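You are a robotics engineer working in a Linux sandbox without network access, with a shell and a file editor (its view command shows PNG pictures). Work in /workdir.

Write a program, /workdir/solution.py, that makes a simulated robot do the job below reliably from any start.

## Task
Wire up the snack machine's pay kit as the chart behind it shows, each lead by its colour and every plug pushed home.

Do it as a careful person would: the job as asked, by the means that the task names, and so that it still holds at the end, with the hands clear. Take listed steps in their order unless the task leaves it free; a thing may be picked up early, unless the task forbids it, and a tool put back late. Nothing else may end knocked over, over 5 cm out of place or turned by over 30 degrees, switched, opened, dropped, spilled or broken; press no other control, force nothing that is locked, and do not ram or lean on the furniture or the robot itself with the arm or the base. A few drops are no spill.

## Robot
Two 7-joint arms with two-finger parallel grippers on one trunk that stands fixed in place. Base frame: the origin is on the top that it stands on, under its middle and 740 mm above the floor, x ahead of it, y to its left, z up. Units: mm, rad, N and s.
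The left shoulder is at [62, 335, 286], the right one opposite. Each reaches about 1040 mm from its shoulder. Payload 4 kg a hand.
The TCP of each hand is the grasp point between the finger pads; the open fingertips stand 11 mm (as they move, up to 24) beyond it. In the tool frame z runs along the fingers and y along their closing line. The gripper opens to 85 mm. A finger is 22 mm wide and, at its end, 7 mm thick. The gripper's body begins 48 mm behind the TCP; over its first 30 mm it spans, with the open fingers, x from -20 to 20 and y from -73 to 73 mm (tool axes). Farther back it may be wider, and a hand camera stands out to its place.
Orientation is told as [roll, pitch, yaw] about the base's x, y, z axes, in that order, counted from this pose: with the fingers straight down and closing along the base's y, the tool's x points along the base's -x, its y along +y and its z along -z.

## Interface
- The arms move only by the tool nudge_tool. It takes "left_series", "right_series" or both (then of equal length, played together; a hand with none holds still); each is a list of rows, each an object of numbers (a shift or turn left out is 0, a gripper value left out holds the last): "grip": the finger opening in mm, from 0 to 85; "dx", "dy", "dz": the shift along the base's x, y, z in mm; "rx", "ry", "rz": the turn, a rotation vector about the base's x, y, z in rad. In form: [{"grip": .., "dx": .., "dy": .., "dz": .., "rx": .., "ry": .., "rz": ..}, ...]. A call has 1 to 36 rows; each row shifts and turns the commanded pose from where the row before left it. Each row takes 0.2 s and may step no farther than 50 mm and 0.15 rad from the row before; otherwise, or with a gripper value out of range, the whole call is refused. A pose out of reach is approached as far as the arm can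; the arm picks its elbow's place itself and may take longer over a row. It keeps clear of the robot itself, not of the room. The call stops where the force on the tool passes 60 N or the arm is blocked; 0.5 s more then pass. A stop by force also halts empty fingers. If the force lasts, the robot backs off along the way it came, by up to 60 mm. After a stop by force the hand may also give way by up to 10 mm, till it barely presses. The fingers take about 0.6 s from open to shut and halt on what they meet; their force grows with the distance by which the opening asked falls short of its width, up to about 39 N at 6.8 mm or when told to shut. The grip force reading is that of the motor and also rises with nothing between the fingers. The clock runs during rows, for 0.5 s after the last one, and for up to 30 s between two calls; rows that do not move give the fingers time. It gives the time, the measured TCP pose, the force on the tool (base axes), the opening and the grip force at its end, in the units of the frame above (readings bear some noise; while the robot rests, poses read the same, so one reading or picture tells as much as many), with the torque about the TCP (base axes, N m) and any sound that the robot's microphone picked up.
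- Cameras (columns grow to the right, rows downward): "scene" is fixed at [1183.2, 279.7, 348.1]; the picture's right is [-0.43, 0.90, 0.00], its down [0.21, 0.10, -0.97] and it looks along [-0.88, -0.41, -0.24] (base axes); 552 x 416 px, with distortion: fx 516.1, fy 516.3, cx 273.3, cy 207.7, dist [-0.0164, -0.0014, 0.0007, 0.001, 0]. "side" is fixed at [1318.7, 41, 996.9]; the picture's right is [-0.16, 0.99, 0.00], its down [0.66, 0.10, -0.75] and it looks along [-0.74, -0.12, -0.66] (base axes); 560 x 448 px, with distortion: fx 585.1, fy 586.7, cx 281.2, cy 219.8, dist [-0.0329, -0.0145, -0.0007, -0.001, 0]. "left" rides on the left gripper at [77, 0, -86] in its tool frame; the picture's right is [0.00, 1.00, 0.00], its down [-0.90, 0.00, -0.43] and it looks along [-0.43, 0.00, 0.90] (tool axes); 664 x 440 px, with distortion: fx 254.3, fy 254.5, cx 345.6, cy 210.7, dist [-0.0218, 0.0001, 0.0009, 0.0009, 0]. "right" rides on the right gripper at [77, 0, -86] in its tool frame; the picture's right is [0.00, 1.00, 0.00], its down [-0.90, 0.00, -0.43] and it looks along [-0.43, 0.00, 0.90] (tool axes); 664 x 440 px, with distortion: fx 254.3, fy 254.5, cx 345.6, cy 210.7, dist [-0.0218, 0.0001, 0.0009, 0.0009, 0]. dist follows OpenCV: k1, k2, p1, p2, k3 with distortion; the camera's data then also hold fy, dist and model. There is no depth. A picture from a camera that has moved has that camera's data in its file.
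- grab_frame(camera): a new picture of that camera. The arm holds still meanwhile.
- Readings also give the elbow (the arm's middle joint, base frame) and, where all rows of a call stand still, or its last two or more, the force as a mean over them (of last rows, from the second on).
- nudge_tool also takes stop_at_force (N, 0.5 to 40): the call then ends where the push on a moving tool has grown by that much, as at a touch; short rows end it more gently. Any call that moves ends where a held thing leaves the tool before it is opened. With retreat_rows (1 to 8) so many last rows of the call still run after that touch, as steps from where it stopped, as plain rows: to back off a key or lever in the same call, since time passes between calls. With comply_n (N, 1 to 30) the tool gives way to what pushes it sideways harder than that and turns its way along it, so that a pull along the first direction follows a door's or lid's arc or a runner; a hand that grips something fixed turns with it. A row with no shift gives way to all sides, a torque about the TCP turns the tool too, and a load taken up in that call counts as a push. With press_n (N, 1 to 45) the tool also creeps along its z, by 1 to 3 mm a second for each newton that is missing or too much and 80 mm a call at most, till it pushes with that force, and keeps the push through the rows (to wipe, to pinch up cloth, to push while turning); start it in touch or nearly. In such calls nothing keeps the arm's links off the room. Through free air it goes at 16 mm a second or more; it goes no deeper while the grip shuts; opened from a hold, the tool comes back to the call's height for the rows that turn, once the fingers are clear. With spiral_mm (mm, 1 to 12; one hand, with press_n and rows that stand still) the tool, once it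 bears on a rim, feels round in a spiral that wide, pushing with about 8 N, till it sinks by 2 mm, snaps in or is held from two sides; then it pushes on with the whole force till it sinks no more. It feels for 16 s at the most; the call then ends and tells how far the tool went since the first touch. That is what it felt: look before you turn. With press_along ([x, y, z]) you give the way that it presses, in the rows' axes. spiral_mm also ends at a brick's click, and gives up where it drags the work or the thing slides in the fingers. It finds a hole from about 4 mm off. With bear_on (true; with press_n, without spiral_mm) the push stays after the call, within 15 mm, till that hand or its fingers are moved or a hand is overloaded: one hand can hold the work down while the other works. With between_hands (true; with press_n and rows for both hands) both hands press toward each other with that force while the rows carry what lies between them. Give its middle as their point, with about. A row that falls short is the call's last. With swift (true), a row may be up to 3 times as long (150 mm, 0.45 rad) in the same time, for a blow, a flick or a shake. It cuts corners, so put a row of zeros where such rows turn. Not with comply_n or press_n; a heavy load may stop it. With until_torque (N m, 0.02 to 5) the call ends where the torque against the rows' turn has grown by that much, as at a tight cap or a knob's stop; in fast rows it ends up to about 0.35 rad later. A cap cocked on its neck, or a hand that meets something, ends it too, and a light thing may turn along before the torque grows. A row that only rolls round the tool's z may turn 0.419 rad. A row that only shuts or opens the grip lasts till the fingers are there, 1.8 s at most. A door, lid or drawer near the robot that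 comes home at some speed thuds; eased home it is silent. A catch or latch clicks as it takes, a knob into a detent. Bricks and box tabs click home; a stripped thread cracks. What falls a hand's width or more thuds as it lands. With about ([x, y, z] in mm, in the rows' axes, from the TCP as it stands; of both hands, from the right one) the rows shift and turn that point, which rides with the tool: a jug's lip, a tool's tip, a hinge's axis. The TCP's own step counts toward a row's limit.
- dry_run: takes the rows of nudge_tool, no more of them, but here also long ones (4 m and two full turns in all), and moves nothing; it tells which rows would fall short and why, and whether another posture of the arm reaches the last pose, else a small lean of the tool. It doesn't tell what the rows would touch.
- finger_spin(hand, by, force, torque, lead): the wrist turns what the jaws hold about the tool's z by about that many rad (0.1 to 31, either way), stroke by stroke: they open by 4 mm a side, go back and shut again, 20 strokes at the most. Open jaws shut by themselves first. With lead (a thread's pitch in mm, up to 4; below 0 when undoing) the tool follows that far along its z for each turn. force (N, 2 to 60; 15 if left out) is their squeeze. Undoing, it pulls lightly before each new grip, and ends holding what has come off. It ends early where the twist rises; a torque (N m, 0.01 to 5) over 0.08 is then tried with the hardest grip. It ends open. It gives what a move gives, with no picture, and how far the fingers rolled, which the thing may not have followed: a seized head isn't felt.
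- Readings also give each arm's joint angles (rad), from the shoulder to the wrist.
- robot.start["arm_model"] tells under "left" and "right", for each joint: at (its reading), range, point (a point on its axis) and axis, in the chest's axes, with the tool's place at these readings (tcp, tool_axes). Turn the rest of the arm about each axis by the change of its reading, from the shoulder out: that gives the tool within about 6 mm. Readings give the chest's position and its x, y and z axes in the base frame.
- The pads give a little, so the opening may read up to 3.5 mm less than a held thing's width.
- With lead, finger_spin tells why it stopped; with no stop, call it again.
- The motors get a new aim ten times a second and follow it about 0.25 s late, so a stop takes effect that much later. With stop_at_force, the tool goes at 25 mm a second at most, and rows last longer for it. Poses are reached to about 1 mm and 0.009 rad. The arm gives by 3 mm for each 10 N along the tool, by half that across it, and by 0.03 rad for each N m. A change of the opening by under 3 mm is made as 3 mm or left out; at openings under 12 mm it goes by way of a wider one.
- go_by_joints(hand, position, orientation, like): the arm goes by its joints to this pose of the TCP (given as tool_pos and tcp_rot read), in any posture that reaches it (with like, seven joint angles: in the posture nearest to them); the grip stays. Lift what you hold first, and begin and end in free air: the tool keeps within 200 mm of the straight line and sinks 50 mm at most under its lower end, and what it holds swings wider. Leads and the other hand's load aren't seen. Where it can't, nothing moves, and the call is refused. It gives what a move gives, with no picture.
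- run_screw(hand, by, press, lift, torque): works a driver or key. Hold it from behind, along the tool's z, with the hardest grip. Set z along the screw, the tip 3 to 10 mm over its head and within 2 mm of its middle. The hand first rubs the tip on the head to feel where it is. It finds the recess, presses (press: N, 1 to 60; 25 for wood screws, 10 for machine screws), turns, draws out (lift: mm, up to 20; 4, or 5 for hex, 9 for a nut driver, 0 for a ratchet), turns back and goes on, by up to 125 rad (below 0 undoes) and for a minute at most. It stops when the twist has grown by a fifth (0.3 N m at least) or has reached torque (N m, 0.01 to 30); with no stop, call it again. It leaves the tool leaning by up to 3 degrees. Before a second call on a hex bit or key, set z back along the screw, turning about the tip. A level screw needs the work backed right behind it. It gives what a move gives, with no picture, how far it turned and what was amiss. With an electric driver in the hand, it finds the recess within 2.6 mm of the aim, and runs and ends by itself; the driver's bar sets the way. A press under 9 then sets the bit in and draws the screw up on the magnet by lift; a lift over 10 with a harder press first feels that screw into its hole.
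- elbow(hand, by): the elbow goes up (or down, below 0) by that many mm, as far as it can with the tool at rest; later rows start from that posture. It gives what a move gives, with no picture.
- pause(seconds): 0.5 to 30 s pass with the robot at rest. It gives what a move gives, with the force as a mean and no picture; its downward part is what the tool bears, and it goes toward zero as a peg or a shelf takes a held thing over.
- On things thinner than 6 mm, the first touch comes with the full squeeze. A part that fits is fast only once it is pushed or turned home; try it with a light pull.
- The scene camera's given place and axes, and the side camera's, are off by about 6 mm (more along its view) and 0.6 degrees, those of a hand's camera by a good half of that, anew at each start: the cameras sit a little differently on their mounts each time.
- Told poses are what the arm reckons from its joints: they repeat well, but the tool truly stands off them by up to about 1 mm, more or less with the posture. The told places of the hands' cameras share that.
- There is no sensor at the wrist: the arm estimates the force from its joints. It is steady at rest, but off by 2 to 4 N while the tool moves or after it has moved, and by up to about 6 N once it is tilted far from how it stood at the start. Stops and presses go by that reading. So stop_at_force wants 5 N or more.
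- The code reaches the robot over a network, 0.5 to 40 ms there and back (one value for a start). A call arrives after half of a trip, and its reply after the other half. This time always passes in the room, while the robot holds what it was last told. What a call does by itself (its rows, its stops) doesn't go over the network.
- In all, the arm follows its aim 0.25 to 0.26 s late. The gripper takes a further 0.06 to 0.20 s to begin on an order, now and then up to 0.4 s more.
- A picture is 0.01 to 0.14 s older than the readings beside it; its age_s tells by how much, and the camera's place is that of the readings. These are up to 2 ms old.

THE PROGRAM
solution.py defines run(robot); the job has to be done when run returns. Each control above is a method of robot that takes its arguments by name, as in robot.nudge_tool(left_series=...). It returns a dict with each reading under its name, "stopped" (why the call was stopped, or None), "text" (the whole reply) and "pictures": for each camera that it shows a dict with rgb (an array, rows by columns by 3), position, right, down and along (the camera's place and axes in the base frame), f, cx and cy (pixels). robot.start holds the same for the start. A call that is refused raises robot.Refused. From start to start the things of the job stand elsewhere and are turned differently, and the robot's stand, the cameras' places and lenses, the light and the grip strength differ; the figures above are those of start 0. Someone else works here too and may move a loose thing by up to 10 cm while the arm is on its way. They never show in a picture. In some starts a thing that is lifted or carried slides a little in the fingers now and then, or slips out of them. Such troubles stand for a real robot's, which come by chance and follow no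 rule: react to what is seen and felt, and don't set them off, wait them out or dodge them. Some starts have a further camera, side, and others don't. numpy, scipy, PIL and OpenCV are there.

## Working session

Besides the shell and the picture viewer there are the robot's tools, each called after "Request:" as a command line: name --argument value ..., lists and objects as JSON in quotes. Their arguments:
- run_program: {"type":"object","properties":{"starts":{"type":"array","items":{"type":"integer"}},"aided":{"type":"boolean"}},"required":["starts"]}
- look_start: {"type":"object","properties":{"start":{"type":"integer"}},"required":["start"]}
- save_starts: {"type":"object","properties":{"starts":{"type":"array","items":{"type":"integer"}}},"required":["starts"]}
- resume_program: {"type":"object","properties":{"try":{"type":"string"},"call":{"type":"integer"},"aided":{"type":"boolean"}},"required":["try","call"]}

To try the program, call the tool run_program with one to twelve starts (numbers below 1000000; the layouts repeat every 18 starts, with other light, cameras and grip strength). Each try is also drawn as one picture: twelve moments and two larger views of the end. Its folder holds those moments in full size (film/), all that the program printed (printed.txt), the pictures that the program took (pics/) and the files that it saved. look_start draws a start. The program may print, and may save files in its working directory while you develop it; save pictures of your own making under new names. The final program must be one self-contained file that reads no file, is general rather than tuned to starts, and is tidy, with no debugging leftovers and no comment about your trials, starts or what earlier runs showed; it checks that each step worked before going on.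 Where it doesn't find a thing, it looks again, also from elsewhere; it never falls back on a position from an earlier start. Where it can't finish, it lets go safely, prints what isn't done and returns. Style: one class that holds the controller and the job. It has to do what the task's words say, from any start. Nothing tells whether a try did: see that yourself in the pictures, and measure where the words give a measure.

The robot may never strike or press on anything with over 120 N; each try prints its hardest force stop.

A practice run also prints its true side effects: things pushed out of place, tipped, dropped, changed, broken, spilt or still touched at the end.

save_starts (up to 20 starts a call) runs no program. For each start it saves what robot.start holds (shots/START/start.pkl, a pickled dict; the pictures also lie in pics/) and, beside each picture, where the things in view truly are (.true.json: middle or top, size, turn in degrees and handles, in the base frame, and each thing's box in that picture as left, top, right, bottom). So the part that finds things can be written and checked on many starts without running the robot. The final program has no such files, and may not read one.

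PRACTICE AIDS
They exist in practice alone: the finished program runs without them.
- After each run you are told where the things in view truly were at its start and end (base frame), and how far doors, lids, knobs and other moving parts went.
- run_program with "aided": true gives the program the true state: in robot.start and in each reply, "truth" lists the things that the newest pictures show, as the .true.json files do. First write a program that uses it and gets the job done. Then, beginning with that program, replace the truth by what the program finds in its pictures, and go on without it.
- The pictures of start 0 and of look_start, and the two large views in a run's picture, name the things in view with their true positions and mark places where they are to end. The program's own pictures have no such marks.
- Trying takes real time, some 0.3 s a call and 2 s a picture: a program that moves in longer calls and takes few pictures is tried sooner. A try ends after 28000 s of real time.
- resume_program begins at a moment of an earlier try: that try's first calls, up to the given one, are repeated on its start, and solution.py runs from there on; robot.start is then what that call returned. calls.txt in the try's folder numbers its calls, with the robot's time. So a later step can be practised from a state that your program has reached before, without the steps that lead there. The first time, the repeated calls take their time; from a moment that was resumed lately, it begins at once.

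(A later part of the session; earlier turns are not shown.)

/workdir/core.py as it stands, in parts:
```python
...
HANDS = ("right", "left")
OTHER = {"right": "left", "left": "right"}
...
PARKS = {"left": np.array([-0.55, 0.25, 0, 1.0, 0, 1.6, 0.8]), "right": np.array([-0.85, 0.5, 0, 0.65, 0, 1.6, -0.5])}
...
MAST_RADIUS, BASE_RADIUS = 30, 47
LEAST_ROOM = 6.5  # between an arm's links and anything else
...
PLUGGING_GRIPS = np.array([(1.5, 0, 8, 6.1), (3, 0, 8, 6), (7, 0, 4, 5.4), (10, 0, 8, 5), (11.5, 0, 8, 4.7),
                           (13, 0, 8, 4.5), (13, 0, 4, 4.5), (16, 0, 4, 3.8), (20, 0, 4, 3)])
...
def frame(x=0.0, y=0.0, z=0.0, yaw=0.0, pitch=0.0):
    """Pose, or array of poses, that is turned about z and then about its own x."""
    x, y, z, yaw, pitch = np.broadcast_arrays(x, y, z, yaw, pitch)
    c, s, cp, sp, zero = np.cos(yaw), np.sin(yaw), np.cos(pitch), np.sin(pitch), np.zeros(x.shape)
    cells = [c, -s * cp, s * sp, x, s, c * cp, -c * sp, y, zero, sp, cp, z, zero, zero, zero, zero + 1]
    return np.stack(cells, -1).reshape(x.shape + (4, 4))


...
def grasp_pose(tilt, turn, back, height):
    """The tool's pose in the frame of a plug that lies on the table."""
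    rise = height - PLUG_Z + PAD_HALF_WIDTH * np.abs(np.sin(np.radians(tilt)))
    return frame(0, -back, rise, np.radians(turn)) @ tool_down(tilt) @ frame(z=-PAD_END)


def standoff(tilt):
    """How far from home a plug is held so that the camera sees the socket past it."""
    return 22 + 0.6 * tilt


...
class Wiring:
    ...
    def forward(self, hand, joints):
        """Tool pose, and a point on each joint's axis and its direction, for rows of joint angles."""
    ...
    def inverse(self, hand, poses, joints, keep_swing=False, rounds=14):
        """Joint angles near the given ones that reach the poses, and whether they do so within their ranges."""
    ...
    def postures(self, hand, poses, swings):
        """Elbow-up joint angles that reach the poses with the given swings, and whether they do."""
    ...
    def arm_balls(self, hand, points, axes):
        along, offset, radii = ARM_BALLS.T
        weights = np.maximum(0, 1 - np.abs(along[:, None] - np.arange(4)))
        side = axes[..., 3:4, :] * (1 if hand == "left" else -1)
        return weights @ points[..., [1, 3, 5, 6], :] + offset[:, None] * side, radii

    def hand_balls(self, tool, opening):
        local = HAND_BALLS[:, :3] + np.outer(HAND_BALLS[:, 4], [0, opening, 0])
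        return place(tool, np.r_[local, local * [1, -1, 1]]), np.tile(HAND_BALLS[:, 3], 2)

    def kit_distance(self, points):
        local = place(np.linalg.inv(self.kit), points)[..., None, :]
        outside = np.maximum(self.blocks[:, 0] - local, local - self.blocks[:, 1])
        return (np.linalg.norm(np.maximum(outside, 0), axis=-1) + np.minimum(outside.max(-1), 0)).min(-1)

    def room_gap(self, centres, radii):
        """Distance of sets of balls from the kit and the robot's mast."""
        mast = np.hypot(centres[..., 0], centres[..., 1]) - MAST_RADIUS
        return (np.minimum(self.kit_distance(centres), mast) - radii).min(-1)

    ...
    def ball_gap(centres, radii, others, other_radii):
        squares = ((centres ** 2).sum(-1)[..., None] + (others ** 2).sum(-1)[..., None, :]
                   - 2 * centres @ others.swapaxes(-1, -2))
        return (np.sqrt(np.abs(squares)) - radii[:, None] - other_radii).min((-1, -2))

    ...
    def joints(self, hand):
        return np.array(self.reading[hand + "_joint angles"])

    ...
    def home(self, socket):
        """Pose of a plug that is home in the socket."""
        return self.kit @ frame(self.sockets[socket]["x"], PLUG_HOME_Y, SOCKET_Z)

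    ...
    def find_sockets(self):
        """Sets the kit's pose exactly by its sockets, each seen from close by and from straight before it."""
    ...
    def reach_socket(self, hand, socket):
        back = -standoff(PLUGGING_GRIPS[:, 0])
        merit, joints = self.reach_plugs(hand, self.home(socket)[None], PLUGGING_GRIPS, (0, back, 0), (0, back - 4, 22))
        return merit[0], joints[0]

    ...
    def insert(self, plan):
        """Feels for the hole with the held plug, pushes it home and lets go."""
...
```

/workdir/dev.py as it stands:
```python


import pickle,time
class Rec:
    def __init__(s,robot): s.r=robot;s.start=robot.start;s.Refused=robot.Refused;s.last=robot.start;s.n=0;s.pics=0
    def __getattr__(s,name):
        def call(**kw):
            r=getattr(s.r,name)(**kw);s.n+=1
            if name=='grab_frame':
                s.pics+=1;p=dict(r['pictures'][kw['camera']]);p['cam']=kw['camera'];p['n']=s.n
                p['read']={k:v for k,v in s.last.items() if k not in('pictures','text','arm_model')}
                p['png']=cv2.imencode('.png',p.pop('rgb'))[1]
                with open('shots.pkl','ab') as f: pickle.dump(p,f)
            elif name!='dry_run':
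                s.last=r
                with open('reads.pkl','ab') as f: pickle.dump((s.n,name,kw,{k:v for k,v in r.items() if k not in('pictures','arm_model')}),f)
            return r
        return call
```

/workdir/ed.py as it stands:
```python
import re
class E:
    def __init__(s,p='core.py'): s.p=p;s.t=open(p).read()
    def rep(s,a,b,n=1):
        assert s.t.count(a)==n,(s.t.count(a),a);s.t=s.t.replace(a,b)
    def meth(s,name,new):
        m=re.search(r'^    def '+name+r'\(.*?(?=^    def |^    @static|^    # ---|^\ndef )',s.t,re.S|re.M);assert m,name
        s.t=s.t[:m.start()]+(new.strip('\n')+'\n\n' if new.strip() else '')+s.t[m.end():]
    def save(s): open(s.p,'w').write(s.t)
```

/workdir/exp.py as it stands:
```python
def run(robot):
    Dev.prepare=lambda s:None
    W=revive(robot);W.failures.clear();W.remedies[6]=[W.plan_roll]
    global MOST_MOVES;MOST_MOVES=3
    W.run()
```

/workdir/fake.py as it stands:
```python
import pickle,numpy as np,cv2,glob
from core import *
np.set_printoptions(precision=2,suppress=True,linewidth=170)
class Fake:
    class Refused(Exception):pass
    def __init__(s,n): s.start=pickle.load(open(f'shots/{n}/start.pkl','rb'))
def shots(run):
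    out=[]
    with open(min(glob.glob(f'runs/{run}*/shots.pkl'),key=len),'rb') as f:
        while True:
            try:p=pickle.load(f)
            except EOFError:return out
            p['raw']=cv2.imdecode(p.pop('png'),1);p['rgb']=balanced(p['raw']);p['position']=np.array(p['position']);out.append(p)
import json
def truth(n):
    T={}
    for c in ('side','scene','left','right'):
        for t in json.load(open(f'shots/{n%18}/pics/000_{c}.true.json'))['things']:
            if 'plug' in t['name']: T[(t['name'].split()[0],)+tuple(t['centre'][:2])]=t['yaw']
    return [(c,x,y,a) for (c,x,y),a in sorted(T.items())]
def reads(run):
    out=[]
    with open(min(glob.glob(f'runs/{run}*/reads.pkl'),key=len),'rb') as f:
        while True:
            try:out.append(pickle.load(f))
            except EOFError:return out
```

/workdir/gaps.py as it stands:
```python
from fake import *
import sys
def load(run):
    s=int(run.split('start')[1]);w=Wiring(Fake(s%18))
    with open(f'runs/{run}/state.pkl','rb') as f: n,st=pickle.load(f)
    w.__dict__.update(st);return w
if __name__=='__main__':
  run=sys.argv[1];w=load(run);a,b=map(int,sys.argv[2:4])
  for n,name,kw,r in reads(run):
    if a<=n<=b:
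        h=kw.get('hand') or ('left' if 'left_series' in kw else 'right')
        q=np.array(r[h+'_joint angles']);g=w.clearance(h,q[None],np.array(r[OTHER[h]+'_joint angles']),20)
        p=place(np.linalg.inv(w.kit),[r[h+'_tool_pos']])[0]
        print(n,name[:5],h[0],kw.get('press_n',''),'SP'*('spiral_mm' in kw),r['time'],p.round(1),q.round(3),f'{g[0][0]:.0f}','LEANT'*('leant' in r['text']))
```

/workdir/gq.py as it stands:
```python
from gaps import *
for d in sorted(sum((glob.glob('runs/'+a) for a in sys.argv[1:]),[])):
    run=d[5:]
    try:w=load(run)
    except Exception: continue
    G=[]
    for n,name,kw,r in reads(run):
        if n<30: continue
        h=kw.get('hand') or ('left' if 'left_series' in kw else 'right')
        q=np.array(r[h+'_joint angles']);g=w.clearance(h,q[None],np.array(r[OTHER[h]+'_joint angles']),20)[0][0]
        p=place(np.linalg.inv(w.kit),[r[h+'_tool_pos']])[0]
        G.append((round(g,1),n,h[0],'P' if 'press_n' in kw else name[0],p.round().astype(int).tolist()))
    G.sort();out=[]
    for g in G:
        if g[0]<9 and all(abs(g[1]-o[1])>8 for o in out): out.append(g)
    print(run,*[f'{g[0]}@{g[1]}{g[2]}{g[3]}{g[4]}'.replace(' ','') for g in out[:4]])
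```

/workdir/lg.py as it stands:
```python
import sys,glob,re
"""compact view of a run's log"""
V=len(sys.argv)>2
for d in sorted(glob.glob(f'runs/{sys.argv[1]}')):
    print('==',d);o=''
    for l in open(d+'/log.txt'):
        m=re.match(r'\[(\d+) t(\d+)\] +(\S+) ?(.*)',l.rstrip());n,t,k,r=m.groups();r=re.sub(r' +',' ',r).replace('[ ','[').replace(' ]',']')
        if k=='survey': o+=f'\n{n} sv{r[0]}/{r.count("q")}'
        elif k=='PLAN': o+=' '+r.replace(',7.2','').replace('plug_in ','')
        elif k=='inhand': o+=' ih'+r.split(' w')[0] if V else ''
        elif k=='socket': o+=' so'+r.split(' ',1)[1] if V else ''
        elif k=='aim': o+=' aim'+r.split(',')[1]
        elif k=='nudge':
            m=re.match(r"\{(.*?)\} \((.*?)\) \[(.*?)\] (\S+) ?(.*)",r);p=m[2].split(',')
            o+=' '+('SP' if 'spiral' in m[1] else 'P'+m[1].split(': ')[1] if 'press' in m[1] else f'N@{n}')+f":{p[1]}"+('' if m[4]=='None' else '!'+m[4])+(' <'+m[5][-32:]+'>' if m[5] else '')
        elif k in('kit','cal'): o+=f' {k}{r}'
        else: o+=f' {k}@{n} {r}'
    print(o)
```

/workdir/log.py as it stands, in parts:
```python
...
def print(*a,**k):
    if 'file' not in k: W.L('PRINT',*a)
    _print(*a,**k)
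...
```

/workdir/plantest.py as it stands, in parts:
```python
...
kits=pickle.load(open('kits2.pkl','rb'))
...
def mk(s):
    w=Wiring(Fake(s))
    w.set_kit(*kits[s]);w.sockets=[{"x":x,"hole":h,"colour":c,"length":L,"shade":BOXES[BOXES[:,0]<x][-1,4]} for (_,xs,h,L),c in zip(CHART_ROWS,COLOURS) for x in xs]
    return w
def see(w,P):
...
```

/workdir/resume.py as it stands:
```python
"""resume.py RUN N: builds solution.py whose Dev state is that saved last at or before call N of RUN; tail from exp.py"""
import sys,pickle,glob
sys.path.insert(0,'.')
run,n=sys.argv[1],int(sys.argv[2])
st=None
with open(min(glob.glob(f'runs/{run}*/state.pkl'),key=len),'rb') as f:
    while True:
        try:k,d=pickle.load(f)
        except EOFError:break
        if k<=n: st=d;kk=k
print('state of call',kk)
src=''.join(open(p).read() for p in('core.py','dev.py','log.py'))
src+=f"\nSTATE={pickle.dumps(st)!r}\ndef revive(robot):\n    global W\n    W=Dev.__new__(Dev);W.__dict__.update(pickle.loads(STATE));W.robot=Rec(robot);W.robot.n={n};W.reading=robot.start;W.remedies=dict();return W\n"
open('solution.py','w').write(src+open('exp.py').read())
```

```bash
cd /workdir && grep "^14" /tmp/pb.txt | cut -c400-1200; cat q2.py; cat > /tmp/q.py <<'E'
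import sys; sys.path.insert(0,'/workdir')
from plantest import *
import core
np.set_printoptions(precision=1,suppress=True,linewidth=200)
core.LEAST_ROOM=-5
print(PLUGGING_GRIPS[:,[0,2]].T)
for s in range(18):
    w=mk(s);o=[]
    for so,h in ((2,'left'),(2,'right'),(5,'left'),(7,'left')):
        m,j=w.reach_socket(h,so)
        if np.isfinite(m).any(): o.append(f"{w.sockets[so]['x']}{h[0]} "+' '.join(f'{x:.0f}' if np.isfinite(x) else '.' for x in m))
    print(s,np.array(kits[s][:2]),*o,sep=' | ')
E
python3 /tmp/q.py
```

```text
91,-246>-118,-130 L178] [PULL -310 -118,-130>-38,-206 L88] [PULL -310 -38,-206>11,-219 L48] [PULL -310 11,-219>-38,-232 L48] [PULL -310 -38,-232>11,-245 L48] 218s
from gaps import *
import core
for run,L in(('036_start87',((5,'left'),(7,'left'),(3,'right'))),('036_start72',((2,'left'),(5,'left'),(7,'left')))):
  w=load(run)
  for i,h in L:
    m,J=w.reach_socket(h,i);out=[]
    for g,j,mm in zip(PLUGGING_GRIPS,J,m):
        back=-standoff(g[0]);P=np.array([w.home(i)@frame(*o)@grasp_pose(*g) for o in((0,back-4,22),(0,back,0),(0,0,0),(0,0,60))])
        q=j[None];G=[]
        for p in P:
            q,ok=w.inverse(h,p[None],q);b=w.arm_balls(h,*w.forward(h,q)[1:]);G.append((w.clearance(h,q,PARKS[OTHER[h]],30)[0][0],(w.kit_distance(b[0])-b[1]).min()))
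        G=np.array(G);out.append(f"t{g[0]:.0f}:{G[:3,0].min():.0f}/{G[:3,1].min():.0f}/up{G[3,0]:.0f}/h{w.room_gap(*w.hand_balls(P,30)).min():.1f}")
    print(run,w.sockets[i]['x'],h,*out)
[[ 1.5  3.   7.  10.  11.5 13.  13.  16.  20. ]
 [ 8.   8.   4.   8.   8.   8.   4.   4.   4. ]]
0 | [310.2  36.6] | -310l 11 9 4 -3 . . . . . | 190l . . . 6 9 12 9 17 10 | 310l 14 21 25 38 38 38 30 30 31
1 | [315.2  46.3] | -310l 13 12 7 -1 -4 . . . . | 190l . . . 6 9 12 9 17 7 | 310l 14 21 25 38 38 38 30 30 31
2 | [305.4  48.9] | -310l 11 9 4 -3 . . . . . | 190l . . . 5 9 12 9 17 6 | 310l 13 21 25 38 38 38 30 30 30
3 | [308.7  38.7] | -310l 11 9 4 -3 . . . . . | 190l . . . 6 9 12 9 17 10 | 310l 14 21 25 38 38 38 30 30 31
4 | [308.6  51.5] | -310l 11 10 5 -2 -5 . . . . | 190l . . . 5 9 12 9 17 6 | 310l 14 21 25 38 38 37 30 30 31
5 | [444.6 173.5] | -310l 14 21 25 35 32 27 29 23 18 | -310r 12 19 22 31 33 35 29 30 32 | 190l . . . 5 12 7 10 -5 . | 310l 15 17 -3 . . . . . .
6 | [453.1 179.7] | -310l 14 21 25 38 35 32 31 28 24 | -310r 13 19 22 32 34 36 29 30 32 | 190l . . . 5 11 4 7 . . | 310l 15 10 . . . . . . .
7 | [448.4 177. ] | -310l 14 21 25 36 33 30 31 25 20 | -310r 12 19 22 31 33 35 29 30 32 | 190l . . . 5 11 6 9 . . | 310l 15 14 . . . . . . .
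8 | [450.5 180.9] | -310l 14 21 25 37 34 32 31 26 22 | -310r 13 19 22 36 33 36 29 30 32 | 190l . . . 5 11 5 8 . . | 310l 15 12 . . . . . . .
9 | [320.1  43.1] | -310l 15 14 8 0 -3 . . . . | 190l . . . 6 9 12 9 17 6 | 310l 14 21 25 38 38 38 30 30 30
10 | [310.  40.] | -310l 11 9 5 -3 . . . . . | 190l . . . 6 9 12 9 17 9 | 310l 14 21 25 38 38 38 30 30 31
11 | [320.1  35.4] | -310l 15 14 7 0 -3 . -5 . . | 190l . . . 6 9 12 9 17 9 | 310l 14 21 25 38 38 38 30 30 31
12 | [307.6  42. ] | -310l 11 9 4 -3 . . . . . | 190l . . . 6 9 12 9 17 9 | 310l 14 21 25 38 38 38 30 30 31
13 | [313.9  35. ] | -310l 12 11 6 -3 -5 . . . . | 190l . . . 6 9 12 9 17 10 | 310l 14 21 25 38 38 38 30 30 31
14 | [316.1  22.9] | -310l 5 4 3 -2 -4 . . . . | 190l . . . 6 12 12 9 17 13 | 310l 14 21 25 39 38 38 30 30 31
15 | [444.4 172.9] | -310l 14 21 25 34 31 27 29 22 18 | -310r 12 19 22 31 33 35 29 30 32 | 190l . . . 5 12 7 10 -5 . | 310l 15 17 -3 . . . . . .
16 | [453.5 183.9] | -310l 14 21 25 38 35 33 31 29 24 | -310r 13 19 22 36 34 36 29 30 32 | 190l . . . 5 11 3 7 . . | 310l 15 9 . . . . . . .
17 | [442.4 182.4] | -310l 14 21 25 34 31 27 29 23 19 | -310r 12 19 22 36 32 34 29 30 32 | 190l . . . 5 12 7 10 -6 . | 310l 15 17 -3 . . . . . .
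```

```bash
cd /workdir && cat > /tmp/q.py <<'E'
import sys; sys.path.insert(0,'/workdir')
from plantest import *
import core
np.set_printoptions(precision=1,suppress=True,linewidth=200)
def parts(w,hand,joints,opening=30):
    other=OTHER[hand];idle=PARKS[other]
    idle_tool,*ij=w.forward(other,idle)
    bases=[(np.linspace(a["points"][0]*[1,1,0],a["points"][0]+[0,0,90],8),np.full(8,BASE_RADIUS)) for a in (w.arms[other],w.arms[hand])]
    tool,points,axes=w.forward(hand,joints)
    (links,lr),(hb,hr)=w.arm_balls(hand,points,axes),w.hand_balls(tool,opening)
    oa=w.arm_balls(other,*ij)
    kd=w.kit_distance(links)-lr;md=np.hypot(links[...,0],links[...,1])-MAST_RADIUS-lr
    return dict(kit=kd.min(),kb=kd.argmin(),mast=md.min(),mb=md.argmin(),oarm=w.ball_gap(links,lr,*oa).min(),obase=w.ball_gap(links,lr,*bases[0]).min(),hoarm=w.ball_gap(hb,hr,*oa).min(),hobase=w.ball_gap(hb,hr,*bases[0]).min(),hk=w.room_gap(hb,hr).min(),q4=joints[0,3],q6=joints[0,5])
for s in (14,0):
  w=mk(s);print(s,kits[s])
  for g in ((0,0,8,6.3),(1.5,0,8,6.1),(3,0,8,6),(7,0,4,5.4)):
    for sw in np.arange(-.9,.91,.1):
        o=[];back=-standoff(g[0]);P=np.array([w.home(2)@frame(*x)@grasp_pose(*g) for x in((0,0,0),(0,back,0),(0,back-4,22))])
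        q,ok=w.postures('left',P[:1],np.array([sw]))
        R=[]
        for p in P:
            q,k=w.inverse('left',p[None],q);ok&=k;R.append(parts(w,'left',q))
        m={k:min(r[k] for r in R) for k in R[0]}
        if ok[0] and min(m['kit'],m['mast'])>-3: print(g[0],f'{sw:.1f}',{k:round(float(v),1) for k,v in m.items()},[round(r['kit'],1) for r in R],[round(r['mast'],1) for r in R])
E
python3 /tmp/q.py | sed 's/np.float64//g'
```

```text
14 [316.1  22.9   0.8]
0 -0.3 {'kit': -1.0, 'kb': 11.0, 'mast': 44.4, 'mb': 20.0, 'oarm': 27.3, 'obase': 37.0, 'hoarm': 31.1, 'hobase': 5.7, 'hk': 2.1, 'q4': 1.4, 'q6': 0.9} [(8.7), (-1.0), (5.4)] [(44.4), (55.2), (55.2)]
0 -0.2 {'kit': 8.1, 'kb': 11.0, 'mast': 30.2, 'mb': 20.0, 'oarm': 27.3, 'obase': 37.0, 'hoarm': 31.1, 'hobase': 5.7, 'hk': 2.1, 'q4': 1.4, 'q6': 0.9} [(17.9), (8.1), (14.5)] [(30.2), (39.3), (39.7)]
0 -0.1 {'kit': 16.6, 'kb': 11.0, 'mast': 14.2, 'mb': 20.0, 'oarm': 27.3, 'obase': 37.0, 'hoarm': 31.1, 'hobase': 5.7, 'hk': 2.1, 'q4': 1.4, 'q6': 0.9} [(26.5), (16.6), (22.9)] [(14.2), (23.7), (24.1)]
0 -0.0 {'kit': 24.5, 'kb': 11.0, 'mast': -1.6, 'mb': 19.0, 'oarm': 27.3, 'obase': 37.0, 'hoarm': 31.1, 'hobase': 5.7, 'hk': 2.1, 'q4': 1.4, 'q6': 0.9} [(29.2), (24.5), (30.9)] [(-1.6), (7.0), (8.7)]
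1.5 -0.2 {'kit': 3.7, 'kb': 11.0, 'mast': 33.7, 'mb': 20.0, 'oarm': 26.2, 'obase': 36.1, 'hoarm': 33.8, 'hobase': 4.9, 'hk': 3.9, 'q4': 1.3, 'q6': 0.9} [(14.1), (3.7), (10.0)] [(33.7), (43.3), (43.3)]
1.5 -0.1 {'kit': 12.1, 'kb': 11.0, 'mast': 17.9, 'mb': 19.0, 'oarm': 26.2, 'obase': 36.1, 'hoarm': 33.8, 'hobase': 4.9, 'hk': 3.9, 'q4': 1.3, 'q6': 0.9} [(22.6), (12.1), (18.4)] [(17.9), (27.3), (27.9)]
1.5 -0.0 {'kit': 20.0, 'kb': 11.0, 'mast': 2.2, 'mb': 19.0, 'oarm': 26.2, 'obase': 36.1, 'hoarm': 33.8, 'hobase': 4.9, 'hk': 3.9, 'q4': 1.3, 'q6': 0.9} [(30.7), (20.0), (26.2)] [(2.2), (10.0), (11.6)]
3 -0.2 {'kit': -0.8, 'kb': 11.0, 'mast': 37.3, 'mb': 20.0, 'oarm': 25.6, 'obase': 35.6, 'hoarm': 36.8, 'hobase': 4.2, 'hk': 5.6, 'q4': 1.3, 'q6': 0.9} [(10.1), (-0.8), (5.4)] [(37.3), (47.3), (47.0)]
3 -0.1 {'kit': 7.6, 'kb': 11.0, 'mast': 21.6, 'mb': 19.0, 'oarm': 25.6, 'obase': 35.6, 'hoarm': 36.8, 'hobase': 4.2, 'hk': 5.6, 'q4': 1.3, 'q6': 0.9} [(18.6), (7.6), (13.7)] [(21.6), (30.3), (31.3)]
3 -0.0 {'kit': 15.3, 'kb': 11.0, 'mast': 5.6, 'mb': 19.0, 'oarm': 25.6, 'obase': 35.6, 'hoarm': 36.8, 'hobase': 4.2, 'hk': 5.6, 'q4': 1.3, 'q6': 0.9} [(26.6), (15.3), (21.4)] [(5.6), (13.2), (14.3)]
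7 -0.0 {'kit': 3.9, 'kb': 11.0, 'mast': 11.8, 'mb': 19.0, 'oarm': 25.5, 'obase': 35.0, 'hoarm': 42.3, 'hobase': 3.5, 'hk': 6.4, 'q4': 1.2, 'q6': 1.0} [(16.8), (3.9), (9.7)] [(11.8), (21.2), (21.4)]
0 [310.2  36.6   0.8]
0 -0.3 {'kit': -0.6, 'kb': 11.0, 'mast': 39.9, 'mb': 21.0, 'oarm': 36.0, 'obase': 45.4, 'hoarm': 31.8, 'hobase': 15.7, 'hk': 2.1, 'q4': 1.4, 'q6': 0.9} [(8.3), (-0.6), (6.0)] [(39.9), (50.8), (50.8)]
0 -0.2 {'kit': 7.7, 'kb': 11.0, 'mast': 25.6, 'mb': 20.0, 'oarm': 36.0, 'obase': 45.4, 'hoarm': 31.8, 'hobase': 15.7, 'hk': 2.1, 'q4': 1.4, 'q6': 0.8} [(16.8), (7.7), (14.4)] [(25.6), (36.2), (36.7)]
0 -0.1 {'kit': 15.5, 'kb': 11.0, 'mast': 11.4, 'mb': 20.0, 'oarm': 36.0, 'obase': 45.4, 'hoarm': 31.8, 'hobase': 15.7, 'hk': 2.1, 'q4': 1.4, 'q6': 0.8} [(24.9), (15.5), (22.2)] [(11.4), (20.2), (21.2)]
1.5 -0.2 {'kit': 3.6, 'kb': 11.0, 'mast': 30.0, 'mb': 20.0, 'oarm': 34.2, 'obase': 43.9, 'hoarm': 33.8, 'hobase': 14.4, 'hk': 3.9, 'q4': 1.4, 'q6': 0.9} [(13.3), (3.6), (10.2)] [(30.0), (39.9), (40.4)]
1.5 -0.1 {'kit': 11.3, 'kb': 11.0, 'mast': 14.7, 'mb': 20.0, 'oarm': 34.2, 'obase': 43.9, 'hoarm': 33.8, 'hobase': 14.4, 'hk': 3.9, 'q4': 1.4, 'q6': 0.9} [(21.2), (11.3), (18.0)] [(14.7), (24.1), (24.6)]
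1.5 -0.0 {'kit': 18.6, 'kb': 11.0, 'mast': -1.2, 'mb': 19.0, 'oarm': 34.2, 'obase': 43.9, 'hoarm': 33.8, 'hobase': 14.4, 'hk': 3.9, 'q4': 1.4, 'q6': 0.9} [(28.7), (18.6), (25.3)] [(-1.2), (8.3), (9.0)]
3 -0.2 {'kit': -0.5, 'kb': 11.0, 'mast': 34.2, 'mb': 20.0, 'oarm': 32.7, 'obase': 42.7, 'hoarm': 36.1, 'hobase': 13.3, 'hk': 5.6, 'q4': 1.4, 'q6': 0.9} [(9.6), (-0.5), (6.0)] [(34.2), (43.7), (43.8)]
3 -0.1 {'kit': 7.0, 'kb': 11.0, 'mast': 18.2, 'mb': 20.0, 'oarm': 32.7, 'obase': 42.7, 'hoarm': 36.1, 'hobase': 13.3, 'hk': 5.6, 'q4': 1.4, 'q6': 0.9} [(17.4), (7.0), (13.6)] [(18.2), (28.2), (28.3)]
3 -0.0 {'kit': 14.2, 'kb': 11.0, 'mast': 2.4, 'mb': 19.0, 'oarm': 32.7, 'obase': 42.7, 'hoarm': 36.1, 'hobase': 13.3, 'hk': 5.6, 'q4': 1.4, 'q6': 0.9} [(24.8), (14.2), (20.7)] [(2.4), (11.0), (12.9)]
7 -0.0 {'kit': 3.3, 'kb': 11.0, 'mast': 9.8, 'mb': 19.0, 'oarm': 30.3, 'obase': 41.1, 'hoarm': 42.0, 'hobase': 11.9, 'hk': 6.4, 'q4': 1.3, 'q6': 1.0} [(15.5), (3.3), (9.6)] [(9.8), (18.1), (18.8)]
```

```bash
cd /workdir && cat > /tmp/e.py <<'E'
import sys; sys.path.insert(0,'/workdir')
from ed import E
e=E()
e.rep("""LEAST_ROOM = 6.5  # between an arm's links and anything else
""","""ROOMS = 6.5, 5, 3.5, 2  # gaps to keep round an arm's links: the widest with which all sockets are reached
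HAND_LEEWAY = 4  # the hand's place is surer than that of the links, so it may pass this much nearer
""")
e.rep("""                          self.ball_gap(parts, radii, body, body_radii),
""","""                          self.ball_gap(parts, radii, body, body_radii) + HAND_LEEWAY,
""")
e.rep("merit > LEAST_ROOM,","merit > self.least_room,")
e.rep("< LEAST_ROOM - 1:","< self.least_room - 1:")
e.rep("""        self.sockets, self.seated = [], set()
""","""        self.least_room = ROOMS[0]
        self.sockets, self.seated = [], set()
""")
e.rep("""    def other_plugs(self, plug):""","""    def settle_room(self):
        for room in ROOMS:
            self.least_room = room
            if all(any(np.isfinite(self.reach_socket(hand, socket)[0]).any() for hand in HANDS)
                   for socket in range(len(self.sockets))):
                break

    def other_plugs(self, plug):""")
e.rep("""                return self.find_sockets()
""","""                self.find_sockets()
                return self.settle_room()
""")
e.save()
E
python3 /tmp/e.py; sed -i 's/    return w$/    w.settle_room();return w/' plantest.py; (python3 plantest.py 14 > /tmp/pa.txt 2>&1 &  python3 plantest.py 0 12 > /tmp/pb.txt 2>&1; wait); cat /tmp/pa.txt /tmp/pb.txt | cut -c1-460
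```

```text
14 : [-310t30/3 -286,-121>-210,-65] -310Lt2 310Lt12 190 [A25t0 69,-75>60,-240] 75 -190Lt3 -75 -25/2 25/2 39s
0 : -310Lt2 [-190t-20 -220,-128>-210,-65] -190Lt2 190 -75 75 25 -25/2 310Lt13 12s
12 : [-310t30/3 -322,-159>-180,-65] -310Lt2 310Lt13 -190Lt2 190Lt16 -75 25/2 75 -25/2 9s
```

```bash
cd /workdir && sed -i 's/W.remedies=dict();/W.remedies=dict();W.least_room=6.5;/' resume.py && cp core.py core_040.py && cat core.py dev.py log.py > solution.py && python3 -c "import solution"
```

```text
(no output)
```

Request:
run_program --starts '[105,104,95,98,97,106,107,96,101,93,123,141]'

```text
start 105: the program ran to its end; ended at 1159 s after 608 calls; force stops 0; side effects: none; picture: runs/040_start105/film.png
truly, at the start (base frame, mm): red lead middle [535.0, -136.0, 5.0]; red plug middle [420.0, -72.0, 8.0], turned 29.0 degrees; red plug middle [543.0, -6.0, 8.0], turned 28.0 degrees; yellow lead middle [471.0, -107.0, 3.0]; yellow plug middle [278.0, -30.0, 8.0], turned 26.0 degrees; yellow plug middle [532.0, 88.0, 8.0], turned 26.0 degrees; green lead middle [696.0, 79.0, 3.0]; green plug middle [736.0, 200.0, 8.0], turned 10.0 degrees; green plug middle [599.0, 175.0, 8.0], turned 10.0 degrees; blue lead middle [804.0, 110.0, -2.0]; blue plug middle [735.0, 302.0, 8.0], turned 63.0 degrees; blue plug middle [607.0, 53.0, 8.0], turned 63.0 degrees
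truly, at the end (base frame, mm): red lead middle [445.0, -3.0, 19.0]; red plug middle [328.0, 33.0, 40.0], turned 46.0 degrees; red plug middle [409.0, 114.0, 40.0], turned 46.0 degrees; yellow lead middle [471.0, -13.0, 14.0]; yellow plug middle [242.0, -50.0, 40.0], turned 45.0 degrees; yellow plug middle [514.0, 222.0, 40.0], turned 45.0 degrees; green lead middle [590.0, 153.0, 18.0]; green plug middle [595.0, 303.0, 40.0], turned 45.0 degrees; green plug middle [443.0, 151.0, 40.0], turned 45.0 degrees; blue lead middle [666.0, 170.0, 12.0]; blue plug middle [681.0, 386.0, 40.0], turned 45.0 degrees; blue plug middle [480.0, 185.0, 40.0], turned 45.0 degrees
Setback: the blue plug is no longer where it was seen.
Setback: the green plug does not sit right in the fingers.
Setback: the green plug does not sit right in the fingers.
Setback: the green plug did not go home.
All eight plugs are home.

start 104: the program ran to its end; ended at 658 s after 348 calls; force stops 0; side effects: none; picture: runs/040_start104/film.png
truly, at the start (base frame, mm): red lead middle [387.0, -112.0, 3.0]; red plug middle [257.0, -107.0, 8.0], turned 56.0 degrees; red plug middle [336.0, 8.0, 8.0], turned 56.0 degrees; yellow lead middle [405.0, -275.0, -2.0]; yellow plug middle [199.0, -265.0, 8.0], turned 45.0 degrees; yellow plug middle [399.0, -68.0, 8.0], turned 45.0 degrees; green lead middle [648.0, -19.0, 4.0]; green plug middle [562.0, 84.0, 8.0], turned 71.0 degrees; green plug middle [520.0, -50.0, 8.0], turned 71.0 degrees; blue lead middle [625.0, 3.0, 3.0]; blue plug middle [627.0, 205.0, 8.0], turned 42.0 degrees; blue plug middle [418.0, 18.0, 8.0], turned 42.0 degrees
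truly, at the end (base frame, mm): red lead middle [304.0, -145.0, 19.0]; red plug middle [186.0, -108.0, 40.0], turned 46.0 degrees; red plug middle [268.0, -27.0, 40.0], turned 46.0 degrees; yellow lead middle [328.0, -154.0, 13.0]; yellow plug middle [100.0, -192.0, 40.0], turned 45.0 degrees; yellow plug middle [372.0, 80.0, 40.0], turned 45.0 degrees; green lead middle [458.0, 22.0, 21.0]; green plug middle [454.0, 162.0, 40.0], turned 45.0 degrees; green plug middle [302.0, 10.0, 40.0], turned 46.0 degrees; blue lead middle [487.0, 14.0, 17.0]; blue plug middle [540.0, 245.0, 40.0], turned 45.0 degrees; blue plug middle [338.0, 43.0, 40.0], turned 45.0 degrees
All eight plugs are home.

start 95: the program ran to its end; ended at 778 s after 404 calls; force stops 0; side effects: none; picture: runs/040_start95/film.png
truly, at the start (base frame, mm): red lead middle [451.0, -57.0, 3.0]; red plug middle [325.0, -88.0, 8.0], turned 71.0 degrees; red plug middle [369.0, 44.0, 8.0], turned 71.0 degrees; yellow lead middle [595.0, -122.0, -8.0]; yellow plug middle [391.0, -167.0, 8.0], turned 58.0 degrees; yellow plug middle [546.0, 76.0, 8.0], turned 62.0 degrees; green lead middle [766.0, 103.0, 4.0]; green plug middle [701.0, 218.0, 8.0], turned 62.0 degrees; green plug middle [634.0, 95.0, 8.0], turned 61.0 degrees; blue lead middle [652.0, 123.0, 3.0]; blue plug middle [656.0, 328.0, 8.0], turned 42.0 degrees; blue plug middle [448.0, 140.0, 8.0], turned 42.0 degrees
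truly, at the end (base frame, mm): red lead middle [444.0, -4.0, 19.0]; red plug middle [328.0, 33.0, 40.0], turned 45.0 degrees; red plug middle [409.0, 114.0, 40.0], turned 45.0 degrees; yellow lead middle [475.0, -8.0, 14.0]; yellow plug middle [242.0, -50.0, 40.0], turned 45.0 degrees; yellow plug middle [514.0, 222.0, 40.0], turned 45.0 degrees; green lead middle [591.0, 153.0, 24.0]; green plug middle [595.0, 303.0, 40.0], turned 45.0 degrees; green plug middle [443.0, 151.0, 40.0], turned 45.0 degrees; blue lead middle [660.0, 165.0, 13.0]; blue plug middle [681.0, 386.0, 40.0], turned 45.0 degrees; blue plug middle [480.0, 185.0, 40.0], turned 45.0 degrees
All eight plugs are home.

start 98: the program ran to its end; ended at 860 s after 487 calls; force stops 1, the hardest at 67 N; side effects: none; picture: runs/040_start98/film.png
truly, at the start (base frame, mm): red lead middle [500.0, -73.0, 3.0]; red plug middle [380.0, -123.0, 8.0], turned 80.0 degrees; red plug middle [403.0, 15.0, 8.0], turned 80.0 degrees; yellow lead middle [543.0, -103.0, 3.0]; yellow plug middle [354.0, -190.0, 8.0], turned 71.0 degrees; yellow plug middle [444.0, 75.0, 8.0], turned 73.0 degrees; green lead middle [701.0, 98.0, 3.0]; green plug middle [637.0, 214.0, 8.0], turned 61.0 degrees; green plug middle [570.0, 91.0, 8.0], turned 62.0 degrees; blue lead middle [676.0, 104.0, 4.0]; blue plug middle [715.0, 306.0, 8.0], turned 29.0 degrees; blue plug middle [478.0, 159.0, 8.0], turned 37.0 degrees
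truly, at the end (base frame, mm): red lead middle [445.0, -4.0, 19.0]; red plug middle [328.0, 33.0, 40.0], turned 45.0 degrees; red plug middle [409.0, 114.0, 40.0], turned 45.0 degrees; yellow lead middle [477.0, -5.0, 14.0]; yellow plug middle [242.0, -50.0, 40.0], turned 45.0 degrees; yellow plug middle [514.0, 222.0, 41.0], turned 45.0 degrees; green lead middle [591.0, 155.0, 20.0]; green plug middle [595.0, 303.0, 40.0], turned 45.0 degrees; green plug middle [443.0, 151.0, 40.0], turned 45.0 degrees; blue lead middle [677.0, 176.0, 13.0]; blue plug middle [681.0, 386.0, 40.0], turned 45.0 degrees; blue plug middle [480.0, 185.0, 40.0], turned 45.0 degrees
Setback: the yellow plug did not go home.
All eight plugs are home.

start 97: the program ran to its end; ended at 610 s after 342 calls; force stops 0; side effects: none; picture: runs/040_start97/film.png
truly, at the start (base frame, mm): red lead middle [473.0, -49.0, 3.0]; red plug middle [344.0, -29.0, 8.0], turned 49.0 degrees; red plug middle [436.0, 77.0, 8.0], turned 49.0 degrees; yellow lead middle [517.0, -113.0, 3.0]; yellow plug middle [334.0, -94.0, 8.0], turned 48.0 degrees; yellow plug middle [523.0, 112.0, 8.0], turned 48.0 degrees; green lead middle [716.0, 204.0, 3.0]; green plug middle [641.0, 313.0, 8.0], turned 67.0 degrees; green plug middle [586.0, 185.0, 8.0], turned 67.0 degrees; blue lead middle [783.0, 80.0, -5.0]; blue plug middle [759.0, 282.0, 8.0], turned 50.0 degrees; blue plug middle [579.0, 68.0, 8.0], turned 50.0 degrees
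truly, at the end (base frame, mm): red lead middle [445.0, -3.0, 19.0]; red plug middle [328.0, 33.0, 40.0], turned 45.0 degrees; red plug middle [409.0, 114.0, 40.0], turned 46.0 degrees; yellow lead middle [457.0, -24.0, 15.0]; yellow plug middle [242.0, -50.0, 40.0], turned 45.0 degrees; yellow plug middle [514.0, 222.0, 40.0], turned 45.0 degrees; green lead middle [591.0, 155.0, 18.0]; green plug middle [595.0, 303.0, 40.0], turned 45.0 degrees; green plug middle [443.0, 151.0, 40.0], turned 46.0 degrees; blue lead middle [691.0, 187.0, 13.0]; blue plug middle [681.0, 386.0, 40.0], turned 46.0 degrees; blue plug middle [480.0, 185.0, 40.0], turned 45.0 degrees
All eight plugs are home.

start 106: the program ran to its end; ended at 940 s after 484 calls; force stops 0; side effects: none; picture: runs/040_start106/film.png
truly, at the start (base frame, mm): red lead middle [555.0, -81.0, 4.0]; red plug middle [460.0, 10.0, 8.0], turned 14.0 degrees; red plug middle [597.0, 43.0, 8.0], turned 14.0 degrees; yellow lead middle [534.0, -161.0, -4.0]; yellow plug middle [328.0, -155.0, 8.0], turned 46.0 degrees; yellow plug middle [524.0, 44.0, 8.0], turned 45.0 degrees; green lead middle [703.0, 120.0, 3.0]; green plug middle [704.0, 252.0, 8.0], turned 32.0 degrees; green plug middle [584.0, 179.0, 8.0], turned 32.0 degrees; blue lead middle [776.0, 127.0, 3.0]; blue plug middle [772.0, 332.0, 8.0], turned 44.0 degrees; blue plug middle [571.0, 137.0, 8.0], turned 44.0 degrees
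truly, at the end (base frame, mm): red lead middle [445.0, -4.0, 20.0]; red plug middle [328.0, 33.0, 40.0], turned 45.0 degrees; red plug middle [409.0, 114.0, 40.0], turned 45.0 degrees; yellow lead middle [471.0, -13.0, 14.0]; yellow plug middle [242.0, -51.0, 40.0], turned 45.0 degrees; yellow plug middle [514.0, 222.0, 40.0], turned 45.0 degrees; green lead middle [591.0, 154.0, 20.0]; green plug middle [595.0, 303.0, 40.0], turned 45.0 degrees; green plug middle [443.0, 151.0, 40.0], turned 45.0 degrees; blue lead middle [678.0, 176.0, 13.0]; blue plug middle [681.0, 386.0, 40.0], turned 45.0 degrees; blue plug middle [480.0, 185.0, 40.0], turned 45.0 degrees
All eight plugs are home.

start 107: the program ran to its end; ended at 781 s after 433 calls; force stops 0; side effects: none; picture: runs/040_start107/film.png
truly, at the start (base frame, mm): red lead middle [560.0, -122.0, 5.0]; red plug middle [430.0, -110.0, 8.0], turned 56.0 degrees; red plug middle [513.0, -1.0, 8.0], turned 52.0 degrees; yellow lead middle [473.0, -146.0, 3.0]; yellow plug middle [282.0, -52.0, 8.0], turned 25.0 degrees; yellow plug middle [544.0, 46.0, 8.0], turned 21.0 degrees; green lead middle [692.0, 155.0, 3.0]; green plug middle [681.0, 286.0, 8.0], turned 37.0 degrees; green plug middle [569.0, 203.0, 8.0], turned 37.0 degrees; blue lead middle [723.0, 147.0, 3.0]; blue plug middle [711.0, 352.0, 8.0], turned 47.0 degrees; blue plug middle [518.0, 149.0, 8.0], turned 47.0 degrees
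truly, at the end (base frame, mm): red lead middle [444.0, -4.0, 18.0]; red plug middle [328.0, 33.0, 40.0], turned 45.0 degrees; red plug middle [409.0, 114.0, 39.0], turned 45.0 degrees; yellow lead middle [472.0, -11.0, 14.0]; yellow plug middle [242.0, -50.0, 40.0], turned 45.0 degrees; yellow plug middle [514.0, 222.0, 40.0], turned 45.0 degrees; green lead middle [593.0, 156.0, 21.0]; green plug middle [595.0, 303.0, 40.0], turned 45.0 degrees; green plug middle [443.0, 151.0, 40.0], turned 45.0 degrees; blue lead middle [683.0, 179.0, 13.0]; blue plug middle [681.0, 386.0, 40.0], turned 45.0 degrees; blue plug middle [480.0, 185.0, 40.0], turned 45.0 degrees
Setback: the yellow plug did not go home.
All eight plugs are home.

start 96: the program ran to its end; ended at 750 s after 405 calls; force stops 0; side effects: none; picture: runs/040_start96/film.png
truly, at the start (base frame, mm): red lead middle [568.0, -88.0, 3.0]; red plug middle [440.0, -114.0, 8.0], turned 69.0 degrees; red plug middle [490.0, 17.0, 8.0], turned 69.0 degrees; yellow lead middle [593.0, -134.0, -10.0]; yellow plug middle [392.0, -175.0, 8.0], turned 56.0 degrees; yellow plug middle [540.0, 63.0, 8.0], turned 58.0 degrees; green lead middle [754.0, 173.0, 3.0]; green plug middle [694.0, 291.0, 8.0], turned 59.0 degrees; green plug middle [622.0, 171.0, 8.0], turned 59.0 degrees; blue lead middle [776.0, 170.0, 3.0]; blue plug middle [696.0, 358.0, 8.0], turned 66.0 degrees; blue plug middle [582.0, 102.0, 8.0], turned 66.0 degrees
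truly, at the end (base frame, mm): red lead middle [445.0, -4.0, 19.0]; red plug middle [328.0, 33.0, 40.0], turned 45.0 degrees; red plug middle [409.0, 114.0, 40.0], turned 46.0 degrees; yellow lead middle [472.0, -12.0, 14.0]; yellow plug middle [242.0, -50.0, 40.0], turned 45.0 degrees; yellow plug middle [514.0, 222.0, 40.0], turned 45.0 degrees; green lead middle [591.0, 152.0, 25.0]; green plug middle [595.0, 303.0, 40.0], turned 45.0 degrees; green plug middle [443.0, 151.0, 40.0], turned 45.0 degrees; blue lead middle [686.0, 181.0, 13.0]; blue plug middle [681.0, 386.0, 40.0], turned 45.0 degrees; blue plug middle [480.0, 185.0, 40.0], turned 46.0 degrees
All eight plugs are home.

start 101: the program ran to its end; ended at 714 s after 367 calls; force stops 0; side effects: none; picture: runs/040_start101/film.png
truly, at the start (base frame, mm): red lead middle [315.0, -220.0, 3.0]; red plug middle [185.0, -210.0, 8.0], turned 53.0 degrees; red plug middle [269.0, -98.0, 8.0], turned 53.0 degrees; yellow lead middle [304.0, -276.0, 3.0]; yellow plug middle [104.0, -224.0, 8.0], turned 33.0 degrees; yellow plug middle [340.0, -72.0, 8.0], turned 33.0 degrees; green lead middle [468.0, 2.0, 3.0]; green plug middle [412.0, 120.0, 8.0], turned 56.0 degrees; green plug middle [334.0, 3.0, 8.0], turned 56.0 degrees; blue lead middle [646.0, -61.0, -6.0]; blue plug middle [617.0, 140.0, 8.0], turned 51.0 degrees; blue plug middle [442.0, -78.0, 8.0], turned 51.0 degrees
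truly, at the end (base frame, mm): red lead middle [304.0, -145.0, 19.0]; red plug middle [186.0, -108.0, 40.0], turned 45.0 degrees; red plug middle [268.0, -27.0, 40.0], turned 46.0 degrees; yellow lead middle [329.0, -153.0, 14.0]; yellow plug middle [100.0, -192.0, 40.0], turned 45.0 degrees; yellow plug middle [372.0, 80.0, 40.0], turned 45.0 degrees; green lead middle [452.0, 15.0, 19.0]; green plug middle [454.0, 162.0, 40.0], turned 45.0 degrees; green plug middle [302.0, 9.0, 40.0], turned 45.0 degrees; blue lead middle [550.0, 46.0, 14.0]; blue plug middle [540.0, 245.0, 40.0], turned 45.0 degrees; blue plug middle [339.0, 44.0, 40.0], turned 45.0 degrees
All eight plugs are home.

start 93: the program ran to its end; ended at 740 s after 383 calls; force stops 0; side effects: none; picture: runs/040_start93/film.png
truly, at the start (base frame, mm): red lead middle [264.0, -213.0, 3.0]; red plug middle [139.0, -176.0, 8.0], turned 41.0 degrees; red plug middle [244.0, -84.0, 8.0], turned 41.0 degrees; yellow lead middle [476.0, -218.0, -5.0]; yellow plug middle [272.0, -197.0, 8.0], turned 41.0 degrees; yellow plug middle [482.0, -12.0, 8.0], turned 41.0 degrees; green lead middle [503.0, -27.0, 3.0]; green plug middle [449.0, 93.0, 8.0], turned 56.0 degrees; green plug middle [371.0, -23.0, 8.0], turned 56.0 degrees; blue lead middle [617.0, -65.0, -3.0]; blue plug middle [595.0, 140.0, 8.0], turned 48.0 degrees; blue plug middle [412.0, -72.0, 8.0], turned 55.0 degrees
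truly, at the end (base frame, mm): red lead middle [303.0, -145.0, 19.0]; red plug middle [186.0, -108.0, 40.0], turned 45.0 degrees; red plug middle [268.0, -27.0, 40.0], turned 45.0 degrees; yellow lead middle [334.0, -150.0, 13.0]; yellow plug middle [100.0, -192.0, 40.0], turned 45.0 degrees; yellow plug middle [372.0, 80.0, 40.0], turned 45.0 degrees; green lead middle [450.0, 14.0, 18.0]; green plug middle [454.0, 162.0, 40.0], turned 45.0 degrees; green plug middle [302.0, 10.0, 40.0], turned 45.0 degrees; blue lead middle [548.0, 43.0, 13.0]; blue plug middle [540.0, 245.0, 40.0], turned 45.0 degrees; blue plug middle [339.0, 43.0, 39.0], turned 45.0 degrees
Setback: the blue plug does not sit right in the fingers.
All eight plugs are home.

start 123: the program ran to its end; ended at 812 s after 432 calls; force stops 0; side effects: none; picture: runs/040_start123/film.png
truly, at the start (base frame, mm): red lead middle [535.0, -136.0, 5.0]; red plug middle [420.0, -72.0, 8.0], turned 29.0 degrees; red plug middle [543.0, -6.0, 8.0], turned 28.0 degrees; yellow lead middle [471.0, -107.0, 3.0]; yellow plug middle [278.0, -30.0, 8.0], turned 26.0 degrees; yellow plug middle [532.0, 88.0, 8.0], turned 26.0 degrees; green lead middle [696.0, 79.0, 3.0]; green plug middle [736.0, 200.0, 8.0], turned 10.0 degrees; green plug middle [599.0, 175.0, 8.0], turned 10.0 degrees; blue lead middle [804.0, 110.0, -2.0]; blue plug middle [735.0, 302.0, 8.0], turned 63.0 degrees; blue plug middle [607.0, 53.0, 8.0], turned 63.0 degrees
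truly, at the end (base frame, mm): red lead middle [446.0, -3.0, 20.0]; red plug middle [328.0, 33.0, 40.0], turned 45.0 degrees; red plug middle [409.0, 114.0, 40.0], turned 46.0 degrees; yellow lead middle [472.0, -13.0, 15.0]; yellow plug middle [242.0, -50.0, 40.0], turned 45.0 degrees; yellow plug middle [514.0, 222.0, 40.0], turned 45.0 degrees; green lead middle [598.0, 161.0, 20.0]; green plug middle [595.0, 303.0, 40.0], turned 45.0 degrees; green plug middle [443.0, 151.0, 40.0], turned 45.0 degrees; blue lead middle [673.0, 174.0, 13.0]; blue plug middle [681.0, 386.0, 40.0], turned 44.0 degrees; blue plug middle [480.0, 185.0, 40.0], turned 45.0 degrees
Setback: another lead lies over the green plug.
All eight plugs are home.

start 141: the program ran to its end; ended at 750 s after 410 calls; force stops 0; side effects: none; picture: runs/040_start141/film.png
truly, at the start (base frame, mm): red lead middle [535.0, -136.0, 5.0]; red plug middle [420.0, -72.0, 8.0], turned 29.0 degrees; red plug middle [543.0, -6.0, 8.0], turned 28.0 degrees; yellow lead middle [471.0, -107.0, 3.0]; yellow plug middle [278.0, -30.0, 8.0], turned 26.0 degrees; yellow plug middle [532.0, 88.0, 8.0], turned 26.0 degrees; green lead middle [696.0, 79.0, 3.0]; green plug middle [736.0, 200.0, 8.0], turned 10.0 degrees; green plug middle [599.0, 175.0, 8.0], turned 10.0 degrees; blue lead middle [804.0, 110.0, -2.0]; blue plug middle [735.0, 302.0, 8.0], turned 63.0 degrees; blue plug middle [607.0, 53.0, 8.0], turned 63.0 degrees
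truly, at the end (base frame, mm): red lead middle [445.0, -4.0, 19.0]; red plug middle [328.0, 33.0, 40.0], turned 45.0 degrees; red plug middle [409.0, 114.0, 39.0], turned 45.0 degrees; yellow lead middle [472.0, -13.0, 15.0]; yellow plug middle [242.0, -51.0, 41.0], turned 46.0 degrees; yellow plug middle [514.0, 222.0, 40.0], turned 45.0 degrees; green lead middle [595.0, 158.0, 20.0]; green plug middle [595.0, 303.0, 40.0], turned 45.0 degrees; green plug middle [443.0, 151.0, 40.0], turned 45.0 degrees; blue lead middle [678.0, 176.0, 13.0]; blue plug middle [681.0, 386.0, 40.0], turned 45.0 degrees; blue plug middle [480.0, 185.0, 40.0], turned 44.0 degrees
All eight plugs are home.
```

```bash
cd /workdir; ls runs/040_start98; grep -c LEANT runs/040_*/log.txt; python3 gq.py '040_*' | cut -c1-200; grep -n "stopped in\|GO" runs/040_*/log.txt | grep -v "'stop_at_force': 6" | cut -c1-230 | head -30
```

```text
calls.txt
film
film.png
log.txt
pics
printed.txt
reads.pkl
shots.pkl
solution.py
state.pkl
runs/040_start101/log.txt:0
runs/040_start104/log.txt:0
runs/040_start105/log.txt:0
runs/040_start106/log.txt:0
runs/040_start107/log.txt:0
runs/040_start123/log.txt:0
runs/040_start141/log.txt:0
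runs/040_start93/log.txt:0
runs/040_start95/log.txt:0
runs/040_start96/log.txt:0
runs/040_start97/log.txt:0
runs/040_start98/log.txt:0
040_start101 4.8@123ln[-311,-16,123]
040_start104
040_start105 7.5@535ln[90,-58,27]
040_start106 6.1@400ln[121,-127,26] 7.0@427ln[122,-60,30]
040_start107 7.1@336ln[120,-62,31]
040_start123
040_start141 3.9@124ln[270,-113,29]
040_start93 6.7@172ln[-195,-121,31]
040_start95 8.2@355ln[120,-48,29] 8.7@371ln[120,-60,30]
040_start96 6.8@90ln[313,-82,27] 8.3@376ln[121,-61,30]
040_start97
040_start98
```

```bash
cd /workdir && cat sm.sh; ./sm.sh 040_start98 170 | head -120
```

```text
#!/bin/bash
# short log: only plans and troubles
python3 lg.py "$1" | grep -v '^ kit' | sed -E -e 's/ ?travel@[0-9]* [a-z]* off [0-9.]* gap [0-9]*//g' -e 's/PRINT@[0-9]* Setback://' -e 's/ \[[0-9. -]*\] m/ m/' -e 's/ aim[-0-9.]*( P[0-9]*:[-0-9.]*)*!snap P3:[-0-9.]*/ OK/' -e 's/ sv[0-9]\/[0-9]//' -e 's/ h0.0\/0.0//' -e 's/ [0-9]*s( |$)/ /' -e 's/(seated@[0-9]*) [-0-9.\/ ]*/\1 /' -e 's/\.[0-9]([,)])/\1/g' -e 's/relocate/REL/' -e 's/right/R/' -e 's/left/L/' | cut -c1-${2:-200}
== runs/040_start98
51 yellow (-328,-190,26) -> -310 R m34 h0.1/0.0 OK
86 blue (279,-93,-16) -> 310 REL L m26 spot(240,-65,0) N@100:-60.1 <: the force on the tool passed i>
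107 blue (245,-55,-2) -> 310 L m0 OK
138 red (-264,-160,36) -> -190 R m37 BACK@141 True OK
162 green (158,-105,16) -> 190 REL L m37 spot(90,-48,0) 
187 green (92,-45,24) -> 190 L m-0 OK
223 green (21,-143,23) -> -25 REL L m40 spot(90,-90,0) h0.4/0.0 
245 blue (6,-29,-13) -> 25 R m36 OK
269 yellow (-58,-57,53) -> 75 REL R m54 spot(-60,-90,0) h1.0/0.0 
284 yellow (-60,-79,41) -> 75 REL R m51 spot(-60,-120,0) h1.0/0.0 
302 green (90,-88,-4) -> -25 L m5 OK
334 yellow (-63,-96,37) -> 75 R m10 aim-13.4 P10:-18.7 P16:-18.6 P22:-17.4 P28:-17.1 P3:-17.2 P10:-19.0 P16:-18.9 P22:-17.9 P28:-17.2 P3:-17.0 P10:-25.3 P3:-25.3 P10:-23.
407 yellow (-62,-94,36) -> 75 REL R m32 spot(60,-65,0) 
427 red (-148,-74,53) -> -75 R m39 OK
450 yellow (62,-64,2) -> 75 R m13 P18:-77.8 P3:-77.2 FLAT@461 -3.2 OK seated@486 proud [] PRINT@487 All eight plugs are home.
```

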